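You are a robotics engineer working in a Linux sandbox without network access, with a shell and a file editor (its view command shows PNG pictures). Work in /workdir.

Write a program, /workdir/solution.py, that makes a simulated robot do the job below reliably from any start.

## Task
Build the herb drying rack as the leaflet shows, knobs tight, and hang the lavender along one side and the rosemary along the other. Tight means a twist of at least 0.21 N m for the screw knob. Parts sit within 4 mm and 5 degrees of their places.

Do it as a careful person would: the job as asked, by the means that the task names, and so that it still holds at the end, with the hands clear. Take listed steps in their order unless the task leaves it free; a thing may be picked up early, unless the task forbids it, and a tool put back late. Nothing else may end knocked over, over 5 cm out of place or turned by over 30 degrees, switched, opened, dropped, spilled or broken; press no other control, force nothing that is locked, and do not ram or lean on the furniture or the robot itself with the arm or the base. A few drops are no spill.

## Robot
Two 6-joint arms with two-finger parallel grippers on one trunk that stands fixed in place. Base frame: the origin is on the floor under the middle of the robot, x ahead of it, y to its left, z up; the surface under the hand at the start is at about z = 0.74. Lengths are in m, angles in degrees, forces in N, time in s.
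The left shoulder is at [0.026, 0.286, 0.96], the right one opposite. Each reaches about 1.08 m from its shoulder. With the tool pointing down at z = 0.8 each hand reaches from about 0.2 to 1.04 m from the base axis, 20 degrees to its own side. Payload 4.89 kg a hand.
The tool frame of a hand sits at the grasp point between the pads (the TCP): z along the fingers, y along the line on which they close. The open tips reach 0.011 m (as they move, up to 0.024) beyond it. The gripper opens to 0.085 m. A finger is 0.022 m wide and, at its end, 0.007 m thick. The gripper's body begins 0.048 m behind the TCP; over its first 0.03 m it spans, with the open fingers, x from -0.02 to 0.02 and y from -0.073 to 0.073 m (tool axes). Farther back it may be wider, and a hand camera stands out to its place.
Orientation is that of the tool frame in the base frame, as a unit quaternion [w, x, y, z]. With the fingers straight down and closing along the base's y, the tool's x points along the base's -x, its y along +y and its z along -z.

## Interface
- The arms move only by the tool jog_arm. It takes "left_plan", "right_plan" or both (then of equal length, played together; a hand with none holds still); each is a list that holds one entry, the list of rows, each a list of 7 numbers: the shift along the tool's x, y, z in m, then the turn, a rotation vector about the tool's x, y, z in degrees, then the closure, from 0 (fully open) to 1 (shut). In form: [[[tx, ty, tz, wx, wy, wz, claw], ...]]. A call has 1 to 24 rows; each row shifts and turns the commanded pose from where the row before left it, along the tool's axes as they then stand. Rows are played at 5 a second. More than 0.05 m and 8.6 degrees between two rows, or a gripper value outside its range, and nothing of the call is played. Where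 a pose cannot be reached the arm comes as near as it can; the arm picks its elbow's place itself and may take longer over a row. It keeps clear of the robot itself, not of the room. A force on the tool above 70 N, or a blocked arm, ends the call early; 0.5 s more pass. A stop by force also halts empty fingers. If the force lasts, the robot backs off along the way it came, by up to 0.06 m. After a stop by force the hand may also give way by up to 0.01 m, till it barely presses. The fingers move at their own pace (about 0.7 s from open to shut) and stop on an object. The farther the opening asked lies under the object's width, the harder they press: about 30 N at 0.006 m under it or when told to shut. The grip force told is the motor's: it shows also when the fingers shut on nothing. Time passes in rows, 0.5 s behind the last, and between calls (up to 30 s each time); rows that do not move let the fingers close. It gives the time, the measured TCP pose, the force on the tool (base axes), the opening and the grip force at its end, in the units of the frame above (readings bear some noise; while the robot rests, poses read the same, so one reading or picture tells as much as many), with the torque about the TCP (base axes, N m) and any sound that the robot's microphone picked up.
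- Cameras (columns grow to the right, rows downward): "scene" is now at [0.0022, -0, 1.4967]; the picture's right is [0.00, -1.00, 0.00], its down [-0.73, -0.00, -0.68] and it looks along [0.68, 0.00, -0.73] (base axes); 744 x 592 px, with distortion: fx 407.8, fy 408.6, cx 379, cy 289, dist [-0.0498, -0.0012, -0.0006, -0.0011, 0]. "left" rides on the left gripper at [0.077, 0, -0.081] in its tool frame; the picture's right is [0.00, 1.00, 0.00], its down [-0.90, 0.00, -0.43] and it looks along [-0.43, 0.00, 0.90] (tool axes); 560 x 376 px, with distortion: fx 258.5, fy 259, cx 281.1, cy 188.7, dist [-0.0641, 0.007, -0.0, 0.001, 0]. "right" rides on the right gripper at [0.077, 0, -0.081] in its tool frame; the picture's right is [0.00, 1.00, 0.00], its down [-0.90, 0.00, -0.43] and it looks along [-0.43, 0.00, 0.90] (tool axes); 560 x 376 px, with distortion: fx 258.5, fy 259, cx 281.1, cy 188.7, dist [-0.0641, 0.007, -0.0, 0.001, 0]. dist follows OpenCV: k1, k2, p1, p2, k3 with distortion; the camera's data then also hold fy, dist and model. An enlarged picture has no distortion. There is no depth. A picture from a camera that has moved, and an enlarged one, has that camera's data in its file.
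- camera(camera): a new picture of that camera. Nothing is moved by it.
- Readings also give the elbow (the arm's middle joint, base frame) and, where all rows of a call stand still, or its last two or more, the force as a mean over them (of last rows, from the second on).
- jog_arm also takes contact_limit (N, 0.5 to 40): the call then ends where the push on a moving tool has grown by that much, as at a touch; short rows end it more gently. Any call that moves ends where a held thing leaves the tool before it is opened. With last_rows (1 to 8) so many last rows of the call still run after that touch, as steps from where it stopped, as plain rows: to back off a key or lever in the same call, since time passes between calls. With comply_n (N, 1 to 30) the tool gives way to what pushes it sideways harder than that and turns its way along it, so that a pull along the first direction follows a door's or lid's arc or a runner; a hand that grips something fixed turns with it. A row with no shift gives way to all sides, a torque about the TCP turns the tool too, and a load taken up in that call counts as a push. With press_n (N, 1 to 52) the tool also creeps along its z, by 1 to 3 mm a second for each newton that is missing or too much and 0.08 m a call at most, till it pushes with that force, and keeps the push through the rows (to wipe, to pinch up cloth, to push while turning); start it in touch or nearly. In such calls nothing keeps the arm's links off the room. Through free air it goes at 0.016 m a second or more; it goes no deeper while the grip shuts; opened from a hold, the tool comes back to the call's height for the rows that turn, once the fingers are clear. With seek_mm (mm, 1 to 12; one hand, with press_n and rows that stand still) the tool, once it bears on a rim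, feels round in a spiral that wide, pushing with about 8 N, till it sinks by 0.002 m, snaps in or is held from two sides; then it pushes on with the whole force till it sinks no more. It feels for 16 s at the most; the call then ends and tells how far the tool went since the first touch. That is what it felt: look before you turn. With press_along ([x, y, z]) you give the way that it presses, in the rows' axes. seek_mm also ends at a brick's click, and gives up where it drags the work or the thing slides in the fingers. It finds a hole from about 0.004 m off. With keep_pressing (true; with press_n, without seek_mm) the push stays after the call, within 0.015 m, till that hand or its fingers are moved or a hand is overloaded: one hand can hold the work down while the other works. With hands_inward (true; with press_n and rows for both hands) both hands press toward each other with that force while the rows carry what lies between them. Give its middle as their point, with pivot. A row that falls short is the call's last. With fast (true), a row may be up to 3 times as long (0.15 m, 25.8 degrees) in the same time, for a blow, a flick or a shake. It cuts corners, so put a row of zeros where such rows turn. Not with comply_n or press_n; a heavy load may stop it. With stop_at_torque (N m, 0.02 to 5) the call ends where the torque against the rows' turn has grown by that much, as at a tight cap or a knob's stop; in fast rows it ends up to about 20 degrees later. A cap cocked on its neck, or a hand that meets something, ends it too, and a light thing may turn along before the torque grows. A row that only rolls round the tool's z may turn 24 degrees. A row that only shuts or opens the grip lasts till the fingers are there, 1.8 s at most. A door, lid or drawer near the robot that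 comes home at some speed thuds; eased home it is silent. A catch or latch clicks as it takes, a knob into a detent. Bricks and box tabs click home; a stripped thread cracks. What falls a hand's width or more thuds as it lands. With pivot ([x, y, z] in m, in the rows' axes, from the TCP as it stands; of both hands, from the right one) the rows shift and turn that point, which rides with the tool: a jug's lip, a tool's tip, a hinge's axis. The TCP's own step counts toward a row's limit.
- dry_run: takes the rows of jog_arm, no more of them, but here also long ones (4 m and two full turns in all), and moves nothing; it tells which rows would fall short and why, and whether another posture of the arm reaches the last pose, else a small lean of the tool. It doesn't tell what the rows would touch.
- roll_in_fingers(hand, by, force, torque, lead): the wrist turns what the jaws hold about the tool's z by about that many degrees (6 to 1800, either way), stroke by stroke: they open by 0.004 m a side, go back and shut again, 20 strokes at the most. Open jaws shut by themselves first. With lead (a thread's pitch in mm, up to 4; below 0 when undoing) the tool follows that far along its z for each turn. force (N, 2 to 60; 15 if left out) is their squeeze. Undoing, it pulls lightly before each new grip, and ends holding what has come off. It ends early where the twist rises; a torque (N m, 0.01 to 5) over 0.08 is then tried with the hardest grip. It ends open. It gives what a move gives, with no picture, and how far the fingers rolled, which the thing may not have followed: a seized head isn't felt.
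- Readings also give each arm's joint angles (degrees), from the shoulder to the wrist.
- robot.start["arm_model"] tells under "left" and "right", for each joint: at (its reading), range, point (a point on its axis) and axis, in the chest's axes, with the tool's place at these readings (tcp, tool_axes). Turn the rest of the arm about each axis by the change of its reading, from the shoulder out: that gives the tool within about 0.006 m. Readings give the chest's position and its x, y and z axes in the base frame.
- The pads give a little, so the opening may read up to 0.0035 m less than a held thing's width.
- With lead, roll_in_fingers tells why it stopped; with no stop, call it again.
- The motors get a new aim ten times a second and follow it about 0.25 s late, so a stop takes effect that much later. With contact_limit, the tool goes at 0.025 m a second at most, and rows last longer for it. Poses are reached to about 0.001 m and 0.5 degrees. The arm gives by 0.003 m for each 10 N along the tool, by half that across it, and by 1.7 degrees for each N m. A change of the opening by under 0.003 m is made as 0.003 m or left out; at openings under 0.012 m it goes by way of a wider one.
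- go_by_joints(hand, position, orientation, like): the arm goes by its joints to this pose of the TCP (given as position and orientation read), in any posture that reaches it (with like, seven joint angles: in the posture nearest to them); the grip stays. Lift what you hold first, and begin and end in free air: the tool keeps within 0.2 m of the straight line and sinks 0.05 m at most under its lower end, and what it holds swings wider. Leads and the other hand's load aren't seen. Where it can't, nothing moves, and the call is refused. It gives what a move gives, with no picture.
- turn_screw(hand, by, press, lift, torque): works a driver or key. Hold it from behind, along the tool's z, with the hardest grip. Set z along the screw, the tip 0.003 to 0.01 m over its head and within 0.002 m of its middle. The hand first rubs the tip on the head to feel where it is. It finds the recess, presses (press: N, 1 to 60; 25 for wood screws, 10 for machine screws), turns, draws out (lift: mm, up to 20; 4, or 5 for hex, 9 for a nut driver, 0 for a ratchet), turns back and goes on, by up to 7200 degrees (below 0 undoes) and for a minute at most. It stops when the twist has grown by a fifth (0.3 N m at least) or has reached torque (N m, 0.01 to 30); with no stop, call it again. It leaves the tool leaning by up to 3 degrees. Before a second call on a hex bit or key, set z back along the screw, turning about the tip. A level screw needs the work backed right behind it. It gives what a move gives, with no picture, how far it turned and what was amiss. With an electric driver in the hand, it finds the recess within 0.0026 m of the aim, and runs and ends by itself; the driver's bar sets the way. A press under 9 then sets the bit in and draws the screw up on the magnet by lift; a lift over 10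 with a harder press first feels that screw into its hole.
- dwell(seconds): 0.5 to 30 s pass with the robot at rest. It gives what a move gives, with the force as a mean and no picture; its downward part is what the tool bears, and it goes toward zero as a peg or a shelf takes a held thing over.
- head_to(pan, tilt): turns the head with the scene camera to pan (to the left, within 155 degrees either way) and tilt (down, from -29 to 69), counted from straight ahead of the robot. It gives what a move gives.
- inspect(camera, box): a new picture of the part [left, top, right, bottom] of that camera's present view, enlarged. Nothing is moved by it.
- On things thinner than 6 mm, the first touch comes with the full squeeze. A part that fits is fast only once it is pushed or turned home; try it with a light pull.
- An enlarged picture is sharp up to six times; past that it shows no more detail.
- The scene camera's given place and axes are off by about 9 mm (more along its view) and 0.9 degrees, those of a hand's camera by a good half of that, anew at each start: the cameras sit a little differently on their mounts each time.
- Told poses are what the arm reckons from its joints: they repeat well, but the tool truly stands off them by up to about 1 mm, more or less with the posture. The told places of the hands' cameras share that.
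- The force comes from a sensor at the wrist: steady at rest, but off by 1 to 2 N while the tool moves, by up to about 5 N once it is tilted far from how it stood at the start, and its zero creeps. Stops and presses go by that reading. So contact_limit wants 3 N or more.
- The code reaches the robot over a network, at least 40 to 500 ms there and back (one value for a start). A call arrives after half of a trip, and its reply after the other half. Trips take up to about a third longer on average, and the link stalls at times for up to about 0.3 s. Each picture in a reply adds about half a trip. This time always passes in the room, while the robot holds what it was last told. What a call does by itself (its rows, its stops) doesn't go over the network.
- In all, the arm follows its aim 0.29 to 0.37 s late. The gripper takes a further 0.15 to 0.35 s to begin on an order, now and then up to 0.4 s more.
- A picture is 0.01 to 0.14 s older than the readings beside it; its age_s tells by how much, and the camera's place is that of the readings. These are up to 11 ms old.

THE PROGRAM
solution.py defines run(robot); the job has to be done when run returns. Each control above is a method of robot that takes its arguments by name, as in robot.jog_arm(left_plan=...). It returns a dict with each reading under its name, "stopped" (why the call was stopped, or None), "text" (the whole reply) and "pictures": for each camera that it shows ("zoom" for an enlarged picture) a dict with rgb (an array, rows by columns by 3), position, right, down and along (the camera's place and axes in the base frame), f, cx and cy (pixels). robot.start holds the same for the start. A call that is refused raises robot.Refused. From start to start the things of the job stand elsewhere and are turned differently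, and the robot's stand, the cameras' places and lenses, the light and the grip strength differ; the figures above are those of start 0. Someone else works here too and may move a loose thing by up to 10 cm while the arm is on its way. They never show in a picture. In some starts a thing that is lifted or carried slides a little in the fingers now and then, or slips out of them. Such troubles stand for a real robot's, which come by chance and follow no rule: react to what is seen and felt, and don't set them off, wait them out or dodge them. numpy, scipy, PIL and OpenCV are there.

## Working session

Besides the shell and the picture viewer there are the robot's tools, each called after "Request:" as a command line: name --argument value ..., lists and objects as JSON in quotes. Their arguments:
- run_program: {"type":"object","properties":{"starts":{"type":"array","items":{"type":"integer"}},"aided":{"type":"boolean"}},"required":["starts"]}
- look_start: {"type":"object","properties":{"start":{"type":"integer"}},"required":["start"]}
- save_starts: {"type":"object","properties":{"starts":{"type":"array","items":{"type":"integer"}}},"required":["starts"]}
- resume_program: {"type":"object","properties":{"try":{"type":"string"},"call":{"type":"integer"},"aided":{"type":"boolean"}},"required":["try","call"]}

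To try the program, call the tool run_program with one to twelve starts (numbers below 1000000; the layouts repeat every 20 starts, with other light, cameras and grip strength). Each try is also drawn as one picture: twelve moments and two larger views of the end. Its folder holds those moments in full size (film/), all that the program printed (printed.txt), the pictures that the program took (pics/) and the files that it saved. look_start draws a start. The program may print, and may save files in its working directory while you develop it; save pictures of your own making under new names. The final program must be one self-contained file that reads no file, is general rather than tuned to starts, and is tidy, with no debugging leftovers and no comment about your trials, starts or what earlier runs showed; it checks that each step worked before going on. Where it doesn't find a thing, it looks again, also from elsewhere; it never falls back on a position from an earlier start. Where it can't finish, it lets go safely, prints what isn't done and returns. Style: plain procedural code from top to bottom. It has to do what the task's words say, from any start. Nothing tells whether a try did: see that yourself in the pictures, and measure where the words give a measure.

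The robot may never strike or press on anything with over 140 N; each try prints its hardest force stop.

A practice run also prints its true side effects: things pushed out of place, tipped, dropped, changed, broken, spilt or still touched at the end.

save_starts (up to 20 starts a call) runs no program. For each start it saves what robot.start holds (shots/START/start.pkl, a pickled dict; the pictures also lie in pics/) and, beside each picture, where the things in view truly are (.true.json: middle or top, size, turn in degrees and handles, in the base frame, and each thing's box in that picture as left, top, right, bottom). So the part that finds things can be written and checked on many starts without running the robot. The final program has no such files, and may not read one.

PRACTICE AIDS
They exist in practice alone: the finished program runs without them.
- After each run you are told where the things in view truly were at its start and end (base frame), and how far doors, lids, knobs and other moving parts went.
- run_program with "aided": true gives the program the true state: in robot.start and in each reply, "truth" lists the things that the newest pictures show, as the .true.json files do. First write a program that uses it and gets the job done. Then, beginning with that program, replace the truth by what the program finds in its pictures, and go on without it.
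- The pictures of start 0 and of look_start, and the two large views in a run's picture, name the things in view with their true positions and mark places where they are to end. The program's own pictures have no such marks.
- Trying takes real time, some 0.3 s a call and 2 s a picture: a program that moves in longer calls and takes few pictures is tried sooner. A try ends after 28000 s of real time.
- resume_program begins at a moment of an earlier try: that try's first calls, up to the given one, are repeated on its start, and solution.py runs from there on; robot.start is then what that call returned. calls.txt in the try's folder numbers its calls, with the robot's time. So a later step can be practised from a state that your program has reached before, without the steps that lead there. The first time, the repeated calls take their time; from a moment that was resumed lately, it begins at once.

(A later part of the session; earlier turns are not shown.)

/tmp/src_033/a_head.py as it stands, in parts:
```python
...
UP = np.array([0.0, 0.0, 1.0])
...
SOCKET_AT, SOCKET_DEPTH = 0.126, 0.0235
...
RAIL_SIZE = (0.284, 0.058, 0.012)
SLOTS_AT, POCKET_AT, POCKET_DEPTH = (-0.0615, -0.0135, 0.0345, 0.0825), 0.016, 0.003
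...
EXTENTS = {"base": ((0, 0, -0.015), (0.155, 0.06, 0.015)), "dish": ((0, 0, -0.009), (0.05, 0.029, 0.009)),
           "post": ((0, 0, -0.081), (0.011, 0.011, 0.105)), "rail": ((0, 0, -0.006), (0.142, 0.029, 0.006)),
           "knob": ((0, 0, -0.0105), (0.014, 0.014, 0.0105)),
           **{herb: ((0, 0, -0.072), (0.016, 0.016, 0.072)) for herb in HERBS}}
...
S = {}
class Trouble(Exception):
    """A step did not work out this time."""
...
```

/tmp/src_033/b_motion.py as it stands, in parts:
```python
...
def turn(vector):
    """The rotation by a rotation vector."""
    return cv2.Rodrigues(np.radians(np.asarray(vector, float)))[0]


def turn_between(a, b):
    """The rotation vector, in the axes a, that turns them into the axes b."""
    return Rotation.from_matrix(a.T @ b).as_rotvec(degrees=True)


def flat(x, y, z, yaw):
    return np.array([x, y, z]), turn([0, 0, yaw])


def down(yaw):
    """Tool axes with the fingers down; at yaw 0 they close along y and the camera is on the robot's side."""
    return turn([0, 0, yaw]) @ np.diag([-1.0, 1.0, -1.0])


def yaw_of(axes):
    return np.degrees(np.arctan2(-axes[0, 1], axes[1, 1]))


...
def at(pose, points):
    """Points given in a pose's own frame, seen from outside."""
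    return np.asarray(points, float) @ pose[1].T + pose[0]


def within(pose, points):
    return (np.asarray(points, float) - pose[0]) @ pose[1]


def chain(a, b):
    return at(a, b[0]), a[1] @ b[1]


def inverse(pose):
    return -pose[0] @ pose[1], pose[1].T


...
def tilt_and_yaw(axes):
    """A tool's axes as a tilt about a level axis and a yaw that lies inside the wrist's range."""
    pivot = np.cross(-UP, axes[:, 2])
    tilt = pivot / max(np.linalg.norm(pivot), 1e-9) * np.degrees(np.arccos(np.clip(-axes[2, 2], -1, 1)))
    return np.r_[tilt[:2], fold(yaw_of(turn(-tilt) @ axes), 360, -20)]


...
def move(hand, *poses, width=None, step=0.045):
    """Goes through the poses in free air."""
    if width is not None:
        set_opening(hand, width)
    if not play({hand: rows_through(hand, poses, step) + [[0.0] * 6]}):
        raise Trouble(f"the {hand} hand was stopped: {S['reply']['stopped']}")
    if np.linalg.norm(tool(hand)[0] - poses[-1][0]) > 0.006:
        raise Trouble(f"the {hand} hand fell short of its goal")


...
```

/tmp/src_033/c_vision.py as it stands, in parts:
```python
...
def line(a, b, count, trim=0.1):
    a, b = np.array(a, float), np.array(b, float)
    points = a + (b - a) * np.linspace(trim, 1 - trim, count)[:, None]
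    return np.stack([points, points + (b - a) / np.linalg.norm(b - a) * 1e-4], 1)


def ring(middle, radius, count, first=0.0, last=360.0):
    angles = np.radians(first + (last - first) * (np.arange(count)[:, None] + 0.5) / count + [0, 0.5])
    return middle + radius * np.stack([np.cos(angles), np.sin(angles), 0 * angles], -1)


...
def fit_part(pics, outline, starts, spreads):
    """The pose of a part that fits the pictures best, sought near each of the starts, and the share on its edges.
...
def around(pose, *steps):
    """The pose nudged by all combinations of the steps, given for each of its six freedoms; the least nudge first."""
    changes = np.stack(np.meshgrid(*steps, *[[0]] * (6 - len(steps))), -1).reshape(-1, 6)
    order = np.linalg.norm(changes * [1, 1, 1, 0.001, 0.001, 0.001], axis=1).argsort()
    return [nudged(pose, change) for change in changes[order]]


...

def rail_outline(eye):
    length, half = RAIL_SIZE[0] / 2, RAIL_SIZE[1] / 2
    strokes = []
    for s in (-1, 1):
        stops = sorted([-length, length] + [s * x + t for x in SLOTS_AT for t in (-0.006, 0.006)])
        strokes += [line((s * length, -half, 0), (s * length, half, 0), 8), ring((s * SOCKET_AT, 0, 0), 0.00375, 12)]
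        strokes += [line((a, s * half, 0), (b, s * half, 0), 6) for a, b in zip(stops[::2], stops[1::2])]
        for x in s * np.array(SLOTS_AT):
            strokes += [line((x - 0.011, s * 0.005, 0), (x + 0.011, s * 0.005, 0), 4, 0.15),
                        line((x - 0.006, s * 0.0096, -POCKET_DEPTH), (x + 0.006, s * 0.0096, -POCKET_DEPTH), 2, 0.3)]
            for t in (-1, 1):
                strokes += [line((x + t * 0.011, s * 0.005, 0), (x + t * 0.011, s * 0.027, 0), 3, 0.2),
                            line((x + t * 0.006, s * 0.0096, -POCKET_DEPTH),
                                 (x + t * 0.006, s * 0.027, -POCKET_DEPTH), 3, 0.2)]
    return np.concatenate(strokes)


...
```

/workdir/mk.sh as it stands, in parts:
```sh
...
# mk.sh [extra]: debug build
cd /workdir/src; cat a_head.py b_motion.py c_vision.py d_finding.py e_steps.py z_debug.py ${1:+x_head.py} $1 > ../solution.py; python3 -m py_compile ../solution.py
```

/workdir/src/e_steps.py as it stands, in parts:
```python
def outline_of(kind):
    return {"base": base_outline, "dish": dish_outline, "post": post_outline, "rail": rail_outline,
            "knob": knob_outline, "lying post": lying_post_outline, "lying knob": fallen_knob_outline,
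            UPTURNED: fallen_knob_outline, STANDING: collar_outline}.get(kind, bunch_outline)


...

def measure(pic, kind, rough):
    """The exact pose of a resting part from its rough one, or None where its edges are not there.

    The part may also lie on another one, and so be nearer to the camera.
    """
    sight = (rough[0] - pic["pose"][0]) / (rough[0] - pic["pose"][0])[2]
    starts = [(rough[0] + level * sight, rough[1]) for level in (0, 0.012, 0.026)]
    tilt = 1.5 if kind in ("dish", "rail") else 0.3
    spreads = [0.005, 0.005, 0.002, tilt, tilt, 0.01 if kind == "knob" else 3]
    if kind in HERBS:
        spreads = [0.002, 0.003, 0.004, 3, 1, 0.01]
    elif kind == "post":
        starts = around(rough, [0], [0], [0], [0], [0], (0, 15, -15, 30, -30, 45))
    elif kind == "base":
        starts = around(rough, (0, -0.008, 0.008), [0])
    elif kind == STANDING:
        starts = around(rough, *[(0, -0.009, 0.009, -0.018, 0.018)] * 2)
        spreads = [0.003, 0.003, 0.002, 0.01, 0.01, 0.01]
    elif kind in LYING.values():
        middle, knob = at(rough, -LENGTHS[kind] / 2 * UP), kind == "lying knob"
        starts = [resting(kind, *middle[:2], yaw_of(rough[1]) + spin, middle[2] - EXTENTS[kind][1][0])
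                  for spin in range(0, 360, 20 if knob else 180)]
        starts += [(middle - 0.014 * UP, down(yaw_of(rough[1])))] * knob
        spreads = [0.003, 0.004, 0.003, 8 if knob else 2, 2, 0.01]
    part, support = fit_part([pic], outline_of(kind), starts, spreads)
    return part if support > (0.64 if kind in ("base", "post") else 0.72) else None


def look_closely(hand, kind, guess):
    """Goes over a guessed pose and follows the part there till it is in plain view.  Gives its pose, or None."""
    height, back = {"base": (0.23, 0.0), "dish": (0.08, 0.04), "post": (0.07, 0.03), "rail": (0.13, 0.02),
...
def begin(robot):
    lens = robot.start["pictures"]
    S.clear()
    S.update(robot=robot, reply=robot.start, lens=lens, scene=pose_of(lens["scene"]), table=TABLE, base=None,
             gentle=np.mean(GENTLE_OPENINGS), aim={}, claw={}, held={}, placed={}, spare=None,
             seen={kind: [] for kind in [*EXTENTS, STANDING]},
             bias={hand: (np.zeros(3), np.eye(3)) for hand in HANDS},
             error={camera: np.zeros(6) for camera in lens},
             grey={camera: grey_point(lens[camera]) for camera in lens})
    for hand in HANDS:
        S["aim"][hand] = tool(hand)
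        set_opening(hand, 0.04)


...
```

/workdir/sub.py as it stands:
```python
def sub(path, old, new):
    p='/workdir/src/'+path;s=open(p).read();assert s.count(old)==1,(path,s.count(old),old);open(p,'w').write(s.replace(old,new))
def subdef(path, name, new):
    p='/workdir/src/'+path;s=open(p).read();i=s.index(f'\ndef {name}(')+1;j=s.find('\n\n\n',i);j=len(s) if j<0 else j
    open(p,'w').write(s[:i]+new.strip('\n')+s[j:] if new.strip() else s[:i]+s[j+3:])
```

```bash
cd /workdir; cat src/z_debug.py src/x_head.py src/x_exp.py sub.py; cat dev/lib.py dev/t25.py dev/lg.sh dev/ov.py dev/callof.py; ls runs | tail -50
```

```text
import pickle, os, time
LOG = open("log.txt", "w")
np.set_printoptions(suppress=True, linewidth=200)
def log(*a):
    print(*a, file=LOG, flush=True)
def log_move(hand, options):
    r = S["reply"]; p, R = tool(hand)
    extra = [l[:110] for l in r["text"].split("\n") if not l.startswith(("left_", "right_", "time", "chest", "head", "left joints", "right joints"))]
    log(f"  t={r['time']:.0f} {hand[0]} p={(p * 1e3).round(1)} z={np.degrees(R[:2, 2]).round(1)} yaw={yaw_of(R):.1f} F={r[hand + '_wrist_force']} T={np.round(r[hand + '_wrist_torque'], 2)} w={r[hand + '_grip_width'] * 1e3:.1f} g={r[hand + '_gripper_force']:.0f}", options or "", extra or "")
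def log_pic(pic):
    S["n"] = S.get("n", 0) + 1; pic["n"] = S["n"]
    d = {k: v for k, v in pic.items() if k != "rgb"}
    d["png"] = cv2.imencode(".png", pic["rgb"])[1]; d["table"] = S.get("table")
    pickle.dump(d, open(f"p{S['n']:03d}.pkl", "wb")); log(f"pic {S['n']} {pic['camera']} f={pic['f']:.0f}")
def log_fit(pics, uvs, good, seen):
    k = 0; out = []
    for pic, uv in zip(pics, uvs):
        out.append((pic["n"], uv[:, 0].astype(np.float32), good[k:k + len(uv)], seen[k:k + len(uv)])); k += len(uv)
    with open("fits.pkl", "ab") as f: pickle.dump(out, f)
def save_state(tag):
    pickle.dump({k: v for k, v in S.items() if k not in ("robot",)}, open(f"state_{tag}.pkl", "wb"))
    log(f"STATE {tag} t={S['reply']['time']}")

def log_truth(reply):
    old = S.get("truth") or []
    t = reply.get("truth") or []
    if isinstance(t, dict): t = t.get("things", [])
    S["truth"] = t
    with open("truth.pkl", "ab") as f: pickle.dump((S.get("n", 0) + 1, S["reply"]["time"], t), f)
KIND = {"base": "base", "dish": "dish", "post": "post", "held": "post", "stud": "post", "rail": "rail", "outline": "rail", "knob": "knob", "collar": "lavender", "bunch": "lavender", "lying": "post"}
def log_job(pics, outline, starts, spreads, part, support, merit):
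    name = outline.__name__; kind = KIND[name.replace("lying_", "").replace("fallen_", "").split("_")[0]]; extra = ""
    side = outline.__closure__[0].cell_contents if outline.__closure__ else None
    things = [t for t in S.get("truth") or [] if ("bunch" if kind == "lavender" else kind) in t["name"] and "centre" in t]
    middle = at(part, EXTENTS[kind][0]); true = None
    if things:
        true = min(things, key=lambda t: np.linalg.norm(middle - t["centre"]))
        extra = f"err={(1e3 * (middle - true['centre'])).round(1)} tilt={true.get('tilt')}"
    with open("jobs.pkl", "ab") as f: pickle.dump(dict(pics=[p["n"] for p in pics], poses=[p["pose"] for p in pics], held=[p.get("held") is not None for p in pics], name=name, side=side, starts=starts, spreads=spreads, part=part, support=support, merit=merit, true=true, placed=dict(S["placed"]), kind=kind), f)
    log(f"FIT {[p['n'] for p in pics]} {name} sup={support:.2f} m={merit:.0f} at={(part[0] * 1e3).round(1)} yaw={yaw_of(part[1]):.1f} d={(1e3 * within(starts[0], part[0])).round(1)} {turn_between(starts[0][1], part[1]).round(1)} {extra}")

def restore(robot, run, tag):
    S.update(pickle.load(open(f"/workdir/runs/{run}/state_{tag}.pkl", "rb")))
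    S.update(robot=robot, reply=robot.start, n=0); S["gentle"] = 0.015; S["seen"] = {**{k: [] for k in [*EXTENTS, STANDING]}, **S["seen"]}; S.setdefault("spare", None)
def show(name):
    look("scene")
    for t in S["truth"]:
        if name in t["name"] and "centre" in t:
            print(t["name"], (1e3 * within(S["base"], t["centre"])).round(), t.get("yaw"), t.get("tilt"))

DICE = np.random.default_rng(int(time.time()))
def drop_on_way(goal, height, row):
    """Goes toward the goal and lets the part fall in the given row."""
    z = S["table"] + height; goal = holder_of(goal)
    poses = [at_height(pose, z) for pose in (S["aim"]["left"], goal) if pose[0][2] < z - 0.002]
    rows = rows_through("left", [leaned("left", pose) for pose in poses + [goal]], 0.045)[:row + 3]
    wide = 1 - (WIDTHS[S["held"]["left"]["kind"]] + 0.006) / OPEN
    S["reply"] = S["robot"].jog_arm(left_plan=[[[float(v) for v in r] + [S["claw"]["left"] if k < row else wide] for k, r in enumerate(rows)]])
    S["aim"]["left"] = tool("left"); S["claw"]["left"] = wide
    S["reply"] = S["robot"].dwell(seconds=1.0)
def odd():
    park("left"); look("scene")
    return [(t["name"].split()[-1], (1e3 * np.array(t["centre"])).round().astype(int).tolist(), t["tilt"]) for t in S["truth"] if "centre" in t and "bunch" not in t["name"] and t.get("tilt", 0) > 2]

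def series(kind, yaws):
    for k, yaw in enumerate(yaws + [None]):
        for attempt in range(5):
            try:
                log("==", kind, k, attempt); withdraw(); fetch(kind, attempt); break
            except Trouble as why:
                log("TROUBLE", why); print("  ", why)
            except Missing as why:
                print(why); return
        else:
            print("gave up"); return
        move("left", leaned("left", raised(S["aim"]["left"], 0.04)))
        if yaw is None: return
        way = turn([0, 0, yaw])[:, 0]; foot = np.array([0.56, 0.24, 0.746]) - 0.09 * way
        R = turn(14 * np.cross(UP, way)); goal = foot + R @ (POST_LENGTH * UP), R
        carry(raised(goal, 0.01), 0.27); feel("left", holder_of(goal)); let_go("left", 0.03)
        move("left", raised(S["aim"]["left"], 0.1))
        print(kind, "tries", attempt, odd())
def run(robot):
    restore(robot, "021_start69", "dish"); S["spare"] = np.array([0.597, 0.272, 0.744])
    ends = sorted((-1, 1), key=lambda side: -gap(at(S["base"], (side * SOCKET_AT, 0, 0)), SHOULDERS["left"]))
    install("post", ends[0])
    series("post", [20, 175, 100])
    if "left" in S["held"]: install("post", ends[1])
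    park("left")
def sub(path, old, new):
    p='/workdir/src/'+path;s=open(p).read();assert s.count(old)==1,(path,s.count(old),old);open(p,'w').write(s.replace(old,new))
def subdef(path, name, new):
    p='/workdir/src/'+path;s=open(p).read();i=s.index(f'\ndef {name}(')+1;j=s.find('\n\n\n',i);j=len(s) if j<0 else j
    open(p,'w').write(s[:i]+new.strip('\n')+s[j:] if new.strip() else s[:i]+s[j+3:])
import pickle,json,cv2,numpy as np,glob,sys,os
G={}
def load(parts='a_head b_motion c_vision d_finding'):
    src=''.join(open(f'/workdir/src/{p}.py').read() for p in parts.split() if os.path.exists(f'/workdir/src/{p}.py'))
    G.update(log=lambda *a:None,log_fit=lambda *a:None,log_pic=lambda *a:None,log_move=lambda *a:None)
    exec(compile(src,'src','exec'),G); return G
def shot(s,cam):
    st=pickle.load(open(f'/workdir/shots/{s}/start.pkl','rb'));p=st['pictures'][cam]
    K=np.array([[p['f'],0,p['cx']],[0,p.get('fy',p['f']),p['cy']],[0,0,1]]);K2=K.copy();K2[1,1]=p['f']
    rgb=cv2.undistort(p['rgb'],K,np.array(p['dist']),None,K2)
    pose=(np.array(p['position']),np.array([p['right'],p['down'],p['along']]).T)
    return dict(camera=cam,told=pose,pose=pose,rgb=rgb,f=p['f'],middle=np.array([p['cx'],p['cy']])),json.load(open(f'/workdir/shots/{s}/pics/000_{cam}.true.json'))['things']
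def logged(run,n):
    d=glob.glob('/workdir/runs/'+run+'*')[0] if not os.path.isdir('/workdir/runs/'+run) else '/workdir/runs/'+run
    p=pickle.load(open(f'{d}/p{n:03d}.pkl','rb'));p['rgb']=cv2.imdecode(p['png'],1);return p
import lib, sys, pickle, numpy as np, cv2
G = lib.load('a_head b_motion c_vision d_finding e_steps'); globals().update(G)
G["log_job"] = lambda pics, o, st, sp, part, sup, m: G.update(last=(o, part, sup, m))
run, kind = sys.argv[1:3]
G["S"].update(pickle.load(open(f"/workdir/runs/{run}/state_{sys.argv[3]}.pkl", "rb")))
tiles = []
for n in map(int, sys.argv[4:]):
    pic = lib.logged(run, n)
    for rough in spot(pic, kind, TABLE_LOW, TABLE_HIGH, support_under(kind), LEAST_SCORES[kind])[:2]:
        measure(pic, kind, rough); o, part, sup, m = G["last"]
        print(n, (part[0] * 1e3).round(1), "yaw", round(grasp_yaw(kind, part)), "sup", round(sup, 2), "merit", round(m, 1))
        uv = project(pic, at(part, o(within(part, pic["pose"][0]))[:, 0])); c = uv.mean(0); r = max(np.ptp(uv, axis=0).max() * 0.8, 30); k = 280 / (2 * r)
        im = cv2.warpAffine(pic["rgb"][..., ::-1], np.array([[k, 0, 140 - k * c[0]], [0, k, 140 - k * c[1]]]), (280, 280), flags=cv2.INTER_CUBIC)
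        for p in (uv - c) * k + 140: cv2.circle(im, tuple(int(v) for v in p), 1, (0, 255, 0), -1)
        tiles.append(im)
tiles += [0 * tiles[0]] * (-len(tiles) % 4)
cv2.imwrite("/tmp/a.png", np.vstack([np.hstack(tiles[k:k + 4]) for k in range(0, len(tiles), 4)]))
#!/bin/bash
# lg.sh run 'from' nlines [width]
awk -v a="$2" 'index($0,a){f=1} f' /workdir/runs/$1/log.txt | sed -e "s/; the commanded pose.*//" -e "s/{'contact_limit': \([0-9.]*\)}/L\1/" -e "s/stopped in row \([0-9]*\) (\(left\|right\) hand): the force on the tool changed by as much as was asked/TOUCH\1/" -e 's/_outline//' -e 's/  */ /g' | head -$3 | cut -c1-${4:-150}
"""ov.py run cols n1 n2 ... : montage of pictures with their fits"""
import sys,pickle,cv2,numpy as np,glob,os
d=glob.glob('/workdir/runs/'+sys.argv[1]+'*')[0] if not os.path.isdir(sys.argv[1]) else sys.argv[1];cols=int(sys.argv[2]);fits={}
if os.path.exists(d+'/fits.pkl'):
  with open(d+'/fits.pkl','rb') as f:
    while True:
        try:
            for n,uv,g,s in pickle.load(f): fits.setdefault(n,[]).append((uv,g,s))
        except EOFError: break
ims=[]
for a in sys.argv[3:]:
    n=int(a.rstrip('r'));p=pickle.load(open(f'{d}/p{n:03d}.pkl','rb'));im=cv2.imdecode(p['png'],1)[...,::-1].copy()
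    for uv,g,s in ([] if a.endswith('r') else fits.get(n,[])[-3:]):
        for q,a1,b in zip(uv,g,s):
            if np.abs(q).max()<3000: cv2.circle(im,(int(q[0]*16),int(q[1]*16)),16,(0,255,0) if a1 else (0,0,255) if b else (255,160,0),-1,cv2.LINE_AA,4)
    if im.shape[1]!=560: im=cv2.resize(im,(473,376),interpolation=cv2.INTER_AREA);im=np.pad(im,((0,0),(0,87),(0,0)))
    im=cv2.resize(im,(560,376));cv2.putText(im,str(n),(3,14),0,.5,(0,255,255),1);ims.append(im)
while len(ims)%cols: ims.append(0*ims[0])
cv2.imwrite('/tmp/a.png',np.vstack([np.hstack(ims[i:i+cols]) for i in range(0,len(ims),cols)]))
import sys,re
run,tag=sys.argv[1:3]
t=float([l for l in open(f'/workdir/runs/{run}/log.txt') if l.startswith('STATE '+tag)][0].split('t=')[1])
print([l.strip() for l in open(f'/workdir/runs/{run}/calls.txt') if re.match(r'\d+ ',l) and abs(float(l.split()[1])-t)<1.2],t)
016_start54
016_start55
016_start56
016_start57
016_start58
016_start59
016_start60
016_start61
016_start62
016_start63
016_start64
017_start55
018_start55
019_start55
020_start56
021_start55
021_start57
021_start58
021_start63
021_start65
021_start66
021_start67
021_start68
021_start69
021_start70
021_start71
021_start72
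022_start68
023_start68
024_start68
025_start72
026_start72
027_start70
028_start70
029_start70
030_start69
031_start69
032_start69
033_start55
033_start58
033_start61
033_start68
033_start72
033_start73
033_start74
033_start75
033_start76
033_start77
033_start78
033_start79
```

```bash
cd /workdir; grep -n "== knob" runs/033_start74/log.txt; dev/lg.sh 033_start74 '== knob' 75 210
```

```text
156:== knob -1 0 171.7
181:== knob -1 1 191.8
187:== knob -1 2 193.9
190:== knob -1 3 198.1
193:== knob -1 4 201.3
196:== knob -1 5 204.4
199:== knob -1 6 207.5
202:== knob -1 7 210.6
205:== knob -1 8 213.7
208:== knob -1 9 216.7
211:== knob -1 10 219.8
214:== knob -1 11 222.9
== knob -1 0 171.7
 t=176 l p=[775.2 480.5 824.4] z=[0.2 0.1] yaw=-0.1 F=[-0.5, 0.3, 0.6] T=[-0.06 -0.07 -0.02] w=68.3 g=0 
pic 28 left f=231
spot knob [[0.979, 0.73, 0.48, 0.0], [0.964, 0.72, 0.387, 0.0], [0.162, 0.805, 0.545, 0.0], [0.125, 0.807, 0.417, 0.0], [0.106, 0.782, 0.415, 0.0]]
FIT [28] knob sup=0.94 m=14 at=[730.1 478.6 763.5] yaw=-0.0 d=[ 0.1 -1.4 -0.1] [-0. -0. -0.] err=[ 1.1 -0.4 -1. ] tilt=0
 t=178 l p=[729.5 479.3 800. ] z=[0.1 0. ] yaw=-0.1 F=[-0.6, 0.1, 0.0] T=[-0.01 -0.1 -0.01] w=36.4 g=0 
pic 29 left f=798
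FIT [28, 29] knob sup=0.88 m=11 at=[730.1 478.8 763.7] yaw=-0.0 d=[-0. 0.2 0.2] [-0. 0. -0.] err=[ 1.1 -0.2 -0.8] tilt=0
 t=181 l p=[729.9 479.2 771.5] z=[0.1 0. ] yaw=-0.0 F=[-0.5, 0.1, 0.5] T=[-0.01 -0.07 0. ] w=36.4 g=0 L4.0 
 t=182 l p=[729.8 479.2 771.5] z=[0.1 0. ] yaw=-0.0 F=[-0.7, 0.2, 0.6] T=[-0.01 -0.1 0. ] w=28.1 g=43 
 t=186 l p=[ 676.7 306.1 1011.8] z=[ 0.1 -0.1] yaw=-0.0 F=[-0.5, 0.4, 0.2] T=[-0.05 -0.08 0. ] w=28.1 g=42 
pic 30 left f=564
FIT [30] knob sup=0.81 m=10 at=[ 677.2 306.2 1004. ] yaw=-0.0 d=[ 0.3 -0.1 -0.2] [ 0.1 -0. -0. ] err=[ 1.2 0.2 -1.5] tilt=1
FIT [30] outline sup=0.90 m=10 at=[668.3 181.4 943.3] yaw=-93.9 d=[-0.6 0.8 -0.1] [-0. -0. 0.2] err=[ 2.2 0.4 -0.7] tilt=0
FIT [30] stud sup=0.91 m=9 at=[676. 306.7 931.3] yaw=0.0 d=[-0.7 -0.4 -0. ] [ 0. -0. 0.] err=[ 2. -0.3 -0.7] tilt=0
 t=188 l p=[675.8 307.2 989.2] z=[0.1 0.1] yaw=-0.1 F=[-1.0, 0.2, 0.2] T=[-0.03 -0.14 0. ] w=28.1 g=43 L4.0 
 t=189 l p=[675.8 307.2 989.2] z=[0.1 0.1] yaw=-0.1 F=[-0.9, 0.3, 0.3] T=[-0.04 -0.13 -0.01] w=28.1 g=43 
miss [-0.3 -0.4 -0. ]
 t=191 l p=[675.9 306.9 982.4] z=[-0. -0.2] yaw=-0.1 F=[-0.3, -0.5, -1.8] T=[-0.19 0.03 -0.02] w=28.1 g=42 L3.0 ['TOUCH4
set_down [ 0.4 0.1 10.1]
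 t=192 l p=[ 675.9 307.1 1012.9] z=[0.1 0.1] yaw=-0.1 F=[-0.3, 0.2, -1.9] T=[-0.03 -0.06 -0.01] w=28.1 g=42 
pic 31 left f=568
FIT [31] knob sup=0.89 m=8 at=[ 676.2 306.8 1004.8] yaw=-0.0 d=[ 0.2 0. -0.2] [-0. 0. -0.] err=[ 1.2 -0.2 -1.7] tilt=0
FIT [31] outline sup=0.29 m=-7 at=[670.1 187.1 943.3] yaw=-94.3 d=[-6.4 2.2 0. ] [ 0. 0. -0.2] err=[ 3. 5.1 -19.7] tilt=8
TROUBLE the rail is not where it was
== knob -1 1 191.8
 t=194 l p=[ 676.2 305.8 1012. ] z=[0.1 0. ] yaw=-0.1 F=[-0.4, -0.2, -1.4] T=[ 0.02 -0.06 0. ] w=28.1 g=43 
pic 32 left f=563
FIT [32] knob sup=0.89 m=9 at=[ 676.8 305.5 1003.8] yaw=-0.0 d=[ 0.2 0. -0.2] [-0. 0. -0.] err=[ 1.8 -0.5 -1.7] tilt=0
FIT [32] outline sup=0.39 m=-6 at=[670.4 186.5 943.4] yaw=-94.3 d=[-5.9 2.6 0. ] [ 0. 0. -0.2] err=[ 3.4 4.5 -19.6] tilt=8
TROUBLE the rail is not where it was
== knob -1 2 193.9
 t=198 l p=[733.2 482.8 964.9] z=[0.3 0.3] yaw=-0.1 F=[-1.8, -1.0, 5.4] T=[-0.1 0.08 -0.03] w=27.5 g=43 ['stops so far: 1, the hardest at 78 N', 'stopped in row 16 (left hand): the force on the tool passed its 
TROUBLE the left hand was stopped: stopped in row 16 (left hand): the force on the tool passed its limit at 78 N (the readings are from after the stop)
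== knob -1 3 198.1
 t=201 l p=[733.9 478.5 965. ] z=[0.4 0.1] yaw=-0.1 F=[-1.4, -0.9, 5.9] T=[-0.16 0.19 -0.01] w=27.5 g=42 ['stops so far: 2, the hardest at 78 N', 'stopped in row 13 (left hand): the force on the tool passed its
TROUBLE the left hand was stopped: stopped in row 13 (left hand): the force on the tool passed its limit at 76 N (the readings are from after the stop)
== knob -1 4 201.3
 t=204 l p=[734.1 480.6 965.2] z=[0.4 0.3] yaw=-0.1 F=[-1.1, -0.4, 6.1] T=[-0.18 0.16 -0.03] w=27.5 g=43 ['stops so far: 3, the hardest at 78 N', 'stopped in row 13 (left hand): the force on the tool passed its
TROUBLE the left hand was stopped: stopped in row 13 (left hand): the force on the tool passed its limit at 78 N (the readings are from after the stop)
== knob -1 5 204.4
 t=208 l p=[729.9 479.2 965.3] z=[0.8 0.2] yaw=-0.2 F=[-0.8, -0.6, 1.3] T=[ 0.21 -0.04 -0.01] w=27.5 g=43 ['stops so far: 4, the hardest at 78 N', 'stopped in row 12 (left hand): the force on the tool passed it
TROUBLE the left hand was stopped: stopped in row 12 (left hand): the force on the tool passed its limit at 70 N (the readings are from after the stop)
== knob -1 6 207.5
 t=211 l p=[730. 478.9 964.8] z=[-0.1 -0.1] yaw=-0.2 F=[-0.6, -0.5, 0.1] T=[ 0.14 -0.05 -0.02] w=27.5 g=43 ['stops so far: 5, the hardest at 78 N', 'stopped in row 12 (left hand): the force on the tool passed i
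TROUBLE the left hand was stopped: stopped in row 12 (left hand): the force on the tool passed its limit at 70 N (the readings are from after the stop)
== knob -1 7 210.6
 t=214 l p=[730.2 478. 964.9] z=[-0.1 0. ] yaw=-0.2 F=[-0.5, -0.3, 0.5] T=[ 0.18 0.01 -0.01] w=27.5 g=43 ['stops so far: 6, the hardest at 78 N', 'stopped in row 12 (left hand): the force on the tool passed its
TROUBLE the left hand was stopped: stopped in row 12 (left hand): the force on the tool passed its limit at 70 N (the readings are from after the stop)
== knob -1 8 213.7
 t=217 l p=[730.1 479.9 964.8] z=[-0.1 -0.1] yaw=-0.2 F=[-0.5, -0.6, 0.8] T=[0.15 0.06 0.01] w=27.5 g=43 ['stops so far: 7, the hardest at 78 N', 'stopped in row 12 (left hand): the force on the tool passed its
TROUBLE the left hand was stopped: stopped in row 12 (left hand): the force on the tool passed its limit at 70 N (the readings are from after the stop)
== knob -1 9 216.7
 t=220 l p=[730.8 479.4 965. ] z=[-0.3 -0.1] yaw=-0.2 F=[-0.1, 0.4, -0.8] T=[ 0.05 0.02 -0.01] w=27.5 g=43 ['stops so far: 8, the hardest at 78 N', 'stopped in row 12 (left hand): the force on the tool passed i
TROUBLE the left hand was stopped: stopped in row 12 (left hand): the force on the tool passed its limit at 70 N (the readings are from after the stop)
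== knob -1 10 219.8
 t=223 l p=[730.6 479.6 964.9] z=[-0. 0.2] yaw=-0.2 F=[-0.9, 0.2, 0.2] T=[ 0. -0.04 -0.01] w=27.2 g=43 ['stops so far: 9, the hardest at 78 N', 'stopped in row 12 (left hand): the force on the tool passed its l
TROUBLE the left hand was stopped: stopped in row 12 (left hand): the force on the tool passed its limit at 70 N (the readings are from after the stop)
== knob -1 11 222.9
 t=226 l p=[734.8 479. 964.7] z=[ 0.3 -0.1] yaw=-0.2 F=[-2.0, -1.3, 5.4] T=[ 0.01 -0.05 -0.02] w=27.2 g=43 ['stops so far: 10, the hardest at 102 N', 'stopped in row 13 (left hand): the force on the tool passed
TROUBLE the left hand was stopped: stopped in row 13 (left hand): the force on the tool passed its limit at 102 N (the readings are from after the stop)
FAILED a knob could not be put in its place
 t=230 l p=[733.4 480.1 964.9] z=[ 0.4 -0.1] yaw=-0.2 F=[-1.6, 0.5, 5.9] T=[-0.07 0.16 -0.01] w=27.2 g=43 ['stops so far: 11, the hardest at 102 N', 'stopped in row 13 (left hand): the force on the tool passed 
 t=233 l p=[729.4 479.7 965. ] z=[0.5 0.7] yaw=-0.2 F=[-0.7, 0.8, -1.0] T=[-0.02 -0.09 -0.01] w=27.2 g=43 ['stops so far: 12, the hardest at 102 N', 'stopped in row 12 (left hand): the force on the tool passed 
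 t=236 l p=[729.9 478.7 965.1] z=[-0. -0.2] yaw=-0.3 F=[-1.1, 0.1, -0.2] T=[ 0.12 -0.14 -0.01] w=27.2 g=43 ['stops so far: 13, the hardest at 102 N', 'stopped in row 12 (left hand): the force on the tool passed
```

```bash
cd /workdir; for r in runs/033_* runs/021_*; do echo -n "$r: "; awk '/== knob/{k=1} /== lav/{k=0} k&&/^set_down/{printf "%s ", $0}' $r/log.txt | sed 's/set_down//g; s/  */ /g'; echo; done
```

```text
runs/033_start55:  [ 0.3 -0.9 4.3] [0.1 0.1 5.1] 
runs/033_start58: 
runs/033_start61: 
runs/033_start68:  [0.2 0.1 4.6] [0.2 0.7 4.8] 
runs/033_start72:  [-0.1 -0.2 4.4] [-0.4 -0.5 5.3] 
runs/033_start73:  [-0.2 -0.9 5.2] [ 0.2 -0.4 6.3] 
runs/033_start74:  [ 0.4 0.1 10.1] 
runs/033_start75:  [-0. 0. 4.2] [-0.1 0. 4.7] 
runs/033_start76:  [0.1 1. 3.3] [-0.2 0.6 5.3] 
runs/033_start77:  [0.1 0.2 4.8] [-0.4 -0.1 6. ] 
runs/033_start78:  [-0.1 -0.2 5. ] [-0.2 0.6 5.2] 
runs/033_start79: 
runs/021_start55:  [-0.1 -0.6 4.6] [-0.2 -0.6 5.4] 
runs/021_start57:  [ 0.3 -0.9 5. ] [ 0.3 -0.4 5.3] 
runs/021_start58:  [ 0.2 -0.2 4.6] [0.1 0.5 5.1] 
runs/021_start63:  [0.1 0.3 4.6] [0. 0.3 5.7] 
runs/021_start65:  [ 0.3 -0.2 4.1] [0.7 0.1 5.4] 
runs/021_start66:  [ 0.9 -0.5 3.6] [0.5 0.4 5.8] 
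runs/021_start67:  [-0. 0.2 4.9] [ 0.1 -0.1 5.2] 
runs/021_start68:  [-0.2 0.4 4.4] [0. 0.4 5.2] 
runs/021_start69:  [0.3 0.2 5.1] [0.2 0.1 4.7] 
runs/021_start70:  [ 0.4 -0.3 5.2] [ 0.1 -0.2 4.8] 
runs/021_start71:  [0.3 0.2 4.5] [-0.2 -0.2 5.3] 
runs/021_start72: 
```

```bash
cd /workdir; cp -r src /tmp/src_before_034; cat > /tmp/ed1.py <<'EOF'
from sub import *
subdef('b_motion.py','rows_through','''
def poses_between(start, goal, step):
    """Poses along the way from the start to the goal, at most a step apart."""
    first, last = (np.r_[place, tilt_and_yaw(axes)] for place, axes in (start, goal))
    way = last - first
    count = np.ceil(max(np.linalg.norm(way[:3]) / step, np.linalg.norm(way[3:]) / min(7.0, 400 * step), 1))
    return [(np.array([x, y, z]), turn([tilt_x, tilt_y, 0]) @ down(yaw))
            for x, y, z, tilt_x, tilt_y, yaw in np.linspace(first, last, int(count) + 1)[1:]]


def rows_through(hand, goals, step):
    """Rows from the hand's aim through the goals."""
    poses = [S["aim"][hand]]
    for goal in goals:
        poses += poses_between(poses[-1], goal, step)
    return [[*within(a, b[0]), *turn_between(a[1], b[1])] for a, b in zip(poses, poses[1:])]
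''')
sub('b_motion.py','''        raise Trouble(f"the {hand} hand was stopped: {S['reply']['stopped']}")
''','''        S["knocks"] += "force" in S["reply"]["stopped"]
        raise (Trouble if S["knocks"] < 3 else Missing)(f"the {hand} hand was stopped: {S['reply']['stopped']}")
''')
subdef('c_vision.py','rail_outline','''
def rail_outline(eye):
    """The face that is toward the eye, with the holes and the slots.  Only the top has pockets around the slots."""
    length, half = RAIL_SIZE[0] / 2, RAIL_SIZE[1] / 2
    notches = [(0.006, 0.0096, -POCKET_DEPTH, 2), (0.011, 0.005, 0, 4)] if eye[2] > 0 else [(0.006, 0.0096, 0, 3)]
    strokes = []
    for s in (-1, 1):
        stops = sorted([-length, length] + [s * x + t for x in SLOTS_AT for t in (-0.006, 0.006)])
        strokes += [line((s * length, -half, 0), (s * length, half, 0), 8), ring((s * SOCKET_AT, 0, 0), 0.00375, 12)]
        strokes += [line((a, s * half, 0), (b, s * half, 0), 6) for a, b in zip(stops[::2], stops[1::2])]
        for x in s * np.array(SLOTS_AT):
            for wide, y, z, count in notches:
                strokes.append(line((x - wide, s * y, z), (x + wide, s * y, z), count, 0.6 / count))
                strokes += [line((x + t, s * y, z), (x + t, s * 0.027, z), 3, 0.2) for t in (-wide, wide)]
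    return np.concatenate(strokes) - RAIL_SIZE[2] * UP * (eye[2] <= 0)
''')
EOF
python3 /tmp/ed1.py; python3 dev/ov.py /workdir/runs/033_start79 2 33r 36r 39r 42r; dev/lg.sh 033_start79 '== rail' 60 170 | grep -v "^ t="; python3 dev/callof.py 033_start79 post; tail -5 runs/033_start79/calls.txt
```

```text
== rail 0 0 167.7
pic 29 left f=231
spot rail [[0.212, 0.575, 0.567, 0.0]]
FIT [29] rail sup=0.94 m=13 at=[569.3 568.3 756.6] yaw=-1.1 d=[-5.7 0.8 1.2] [-0.2 -0.2 -1.1] err=[ 1.3 -0.7 0.6] tilt=0
pic 30 left f=231
spot rail [[0.271, 0.577, 0.568, 0.0]]
FIT [30] rail sup=0.94 m=14 at=[569.4 568.2 756.6] yaw=-1.1 d=[-7.5 -0.1 1.2] [ 0.1 -0.1 -1.1] err=[ 1.4 -0.8 0.6] tilt=0
pic 31 left f=231
FIT [30, 31] rail sup=0.91 m=14 at=[569.1 568.4 756.6] yaw=-1.1 d=[-0.3 0.2 -0. ] [ 0. -0.2 -0. ] err=[ 1.1 -0.6 0.6] tilt=0
TROUBLE the left hand was stopped: stopped in row 16 (left hand): the held thing left the tool
== rail 0 1 186.4
pic 32 left f=231
FIT [32] rail sup=0.27 m=-11 at=[622.9 182.1 944.6] yaw=-82.4 d=[-1.1 6.3 0.1] [-0. 0.1 -0.2] err=[105.9 -39.9 192.6] tilt=180
pic 33 left f=231
spot rail [[0.143, 0.516, 0.222, 96.0]]
FIT [33] rail sup=0.25 m=-9 at=[515.6 230. 755.2] yaw=-82.6 d=[-7.8 0.5 -0.3] [-0. 0.3 1.4] err=[-1.4 8. 3.2] tilt=180
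pic 34 left f=231
spot rail []
pic 35 scene f=500
spot rail [[0.479, 0.53, 0.227, 96.0], [0.106, 0.758, 0.062, 176.0]]
pic 36 left f=231
spot rail [[0.264, 0.52, 0.205, 96.0]]
FIT [36] rail sup=0.44 m=-2 at=[519.9 200.5 753.9] yaw=-83.5 d=[ 4.5 -0.6 -1.5] [ 0.1 -0.1 0.5] err=[ 2.9 -21.5 1.9] tilt=180
pic 37 left f=231
spot rail [[0.149, 0.788, -0.013, 88.0]]
FIT [37] rail sup=0.33 m=-9 at=[780.5 -11.8 754.5] yaw=-90.0 d=[-0.5 -7. -0.9] [-0.6 -0.2 2. ] err=[ 263.5 -233.8 2.5] tilt=180
pic 38 left f=231
spot rail [[0.586, 0.518, 0.22, 96.0], [0.129, 0.628, -0.178, 92.0]]
pic 39 left f=231
spot rail [[0.248, 0.52, 0.207, 96.0]]
FIT [39] rail sup=0.44 m=-2 at=[519.6 200.2 754.1] yaw=-83.5 d=[ 7.2 -1.2 -1.3] [-0.3 -0.2 0.5] err=[ 2.6 -21.8 2.1] tilt=180
pic 40 left f=231
spot rail []
pic 41 left f=231
spot rail [[0.378, 0.515, 0.222, 92.0]]
pic 42 left f=231
spot rail [[0.257, 0.52, 0.212, 96.0], [0.102, 0.42, 0.11, 176.0]]
FIT [42] rail sup=0.32 m=-6 at=[518.7 212.1 754.3] yaw=-83.5 d=[ 0.3 -1.3 -1.2] [-0.1 -0.3 0.5] err=[ 1.7 -10. 2.3] tilt=180
FIT [42] rail sup=0.15 m=-10 at=[416.8 107.4 755.5] yaw=-2.4 d=[-3. -2.8 0.1] [ 0. -0.5 1.6] err=[-100.1 -114.6 3.5] tilt=180
['88 167.7 s jog_arm', '89 167.9 s inspect'] 167.7
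128 275.9 s jog_arm
129 279.6 s jog_arm
130 279.8 s inspect
131 287.4 s jog_arm
132 288.9 s jog_arm
```

View /tmp/a.png

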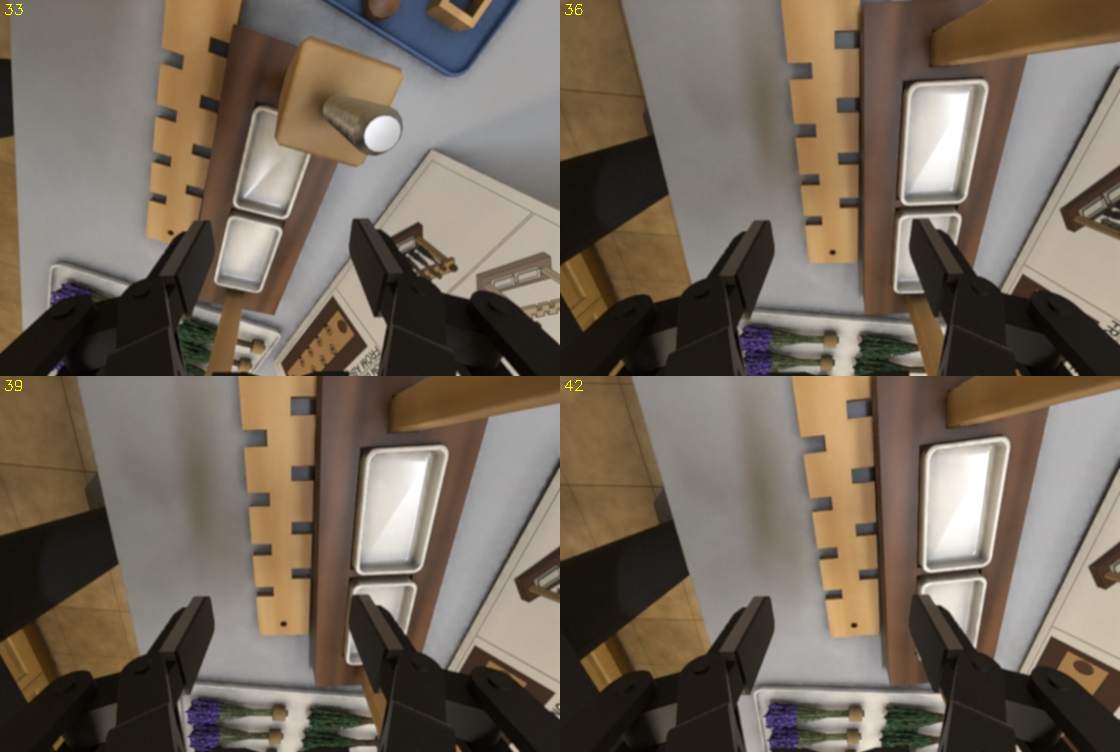

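```bash
cd /workdir; cat > /tmp/ed2.py <<'EOF'
from sub import *
sub('e_steps.py','''    part, support = fit_part([pic], outline_of(kind), starts, spreads)
    return part if support > (0.64 if kind in ("base", "post") else 0.72) else None
''','''    part, support = fit_part([pic], outline_of(kind), starts, spreads)
    if support < 0.8 and kind in ("rail", "lying post") and S["dropped"]:
        spreads = [0.003, 0.003, 0.003, 3, 2, 1] if kind == "rail" else [0.003, 0.003, 0.004, 1, 2, 8]
        part, support = fit_part([pic], outline_of(kind), [part] + tumbled(pic, kind, rough), spreads)
    return part if support > (0.64 if kind in ("base", "post") else 0.72) else None
''')
sub('e_steps.py','''def measure(pic, kind, rough):''','''def tumbled(pic, kind, rough):
    """Poses that a long part may have after a fall: shifted, turned over or round, and propped on other things."""
    middle = flat(*at(rough, EXTENTS[kind][0]), yaw_of(rough[1]))
    sight = (middle[0] - pic["pose"][0]) / (middle[0] - pic["pose"][0])[2]
    inside, half_turn = chain(inverse(middle), rough), [180, 0, 0] if kind == "rail" else [0, 0, 180]
    return [chain(chain(pose, (np.zeros(3), axes)), inside)
            for level, tilts in ((0, [0]), (0.012, (0, 6, -6)), (0.026, (0, 7, -7, 14, -14)))
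            for pose in around((middle[0] + level * sight, middle[1]), np.linspace(-0.03, 0.03, 7), [0], [0], [0], tilts)
            for axes in (np.eye(3), turn(half_turn))]


def measure(pic, kind, rough):''')
sub('e_steps.py','held={}, placed={}, spare=None,','held={}, placed={}, spare=None, home=None, knocks=0, dropped=False,')
EOF
python3 /tmp/ed2.py; sed -i 's/^tiles = \[\]/G["S"]["dropped"] = True; tiles = []; import time; t0 = time.time()/; s/print(n, (part/print(n, round(time.time() - t0), part[1][2].round(2), (part/' dev/t25.py; cd dev; python3 t25.py 033_start79 rail post 33 36 37 39 42; cp /tmp/a.png /tmp/b.png;  python3 t25.py 033_start61 "lying post" dish 36 38 40 42; python3 -c "
import cv2,numpy as np;cv2.imwrite('/tmp/a.png',np.vstack([cv2.imread('/tmp/b.png'),cv2.imread('/tmp/a.png')]))"
```

```text
33 13 [ 0.   -0.01 -1.  ] [517.1 221.1 739.9] yaw -84 sup 0.91 merit 9.8
36 26 [-0. -0. -1.] [517.4 221.5 740.2] yaw -83 sup 0.97 merit 15.2
37 39 [ 0.01 -0.01 -1.  ] [783.8  17.5 774.4] yaw -90 sup 0.38 merit -7.5
39 52 [ 0.   -0.01 -1.  ] [517.2 221.2 740.3] yaw -83 sup 0.98 merit 16.0
42 65 [ 0.   -0.01 -1.  ] [517.6 221.4 740.3] yaw -83 sup 0.97 merit 17.2
42 75 [ 0.01 -0.01  1.  ] [416.7 107.6 755.9] yaw -2 sup 0.15 merit -9.4
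36 7 [ 1.   -0.09  0.  ] [757.  179.8 766.8] yaw -85 sup 0.48 merit -1.6
38 13 [ 1.    0.   -0.08] [743.7 342.1 756.2] yaw 90 sup 0.87 merit 15.8
40 19 [0.99 0.02 0.12] [746.6 178.2 791.7] yaw -90 sup 0.91 merit 14.5
42 26 [ 0.99  0.17 -0.  ] [734.6 173.  754.5] yaw -93 sup 0.63 merit 0.8
```

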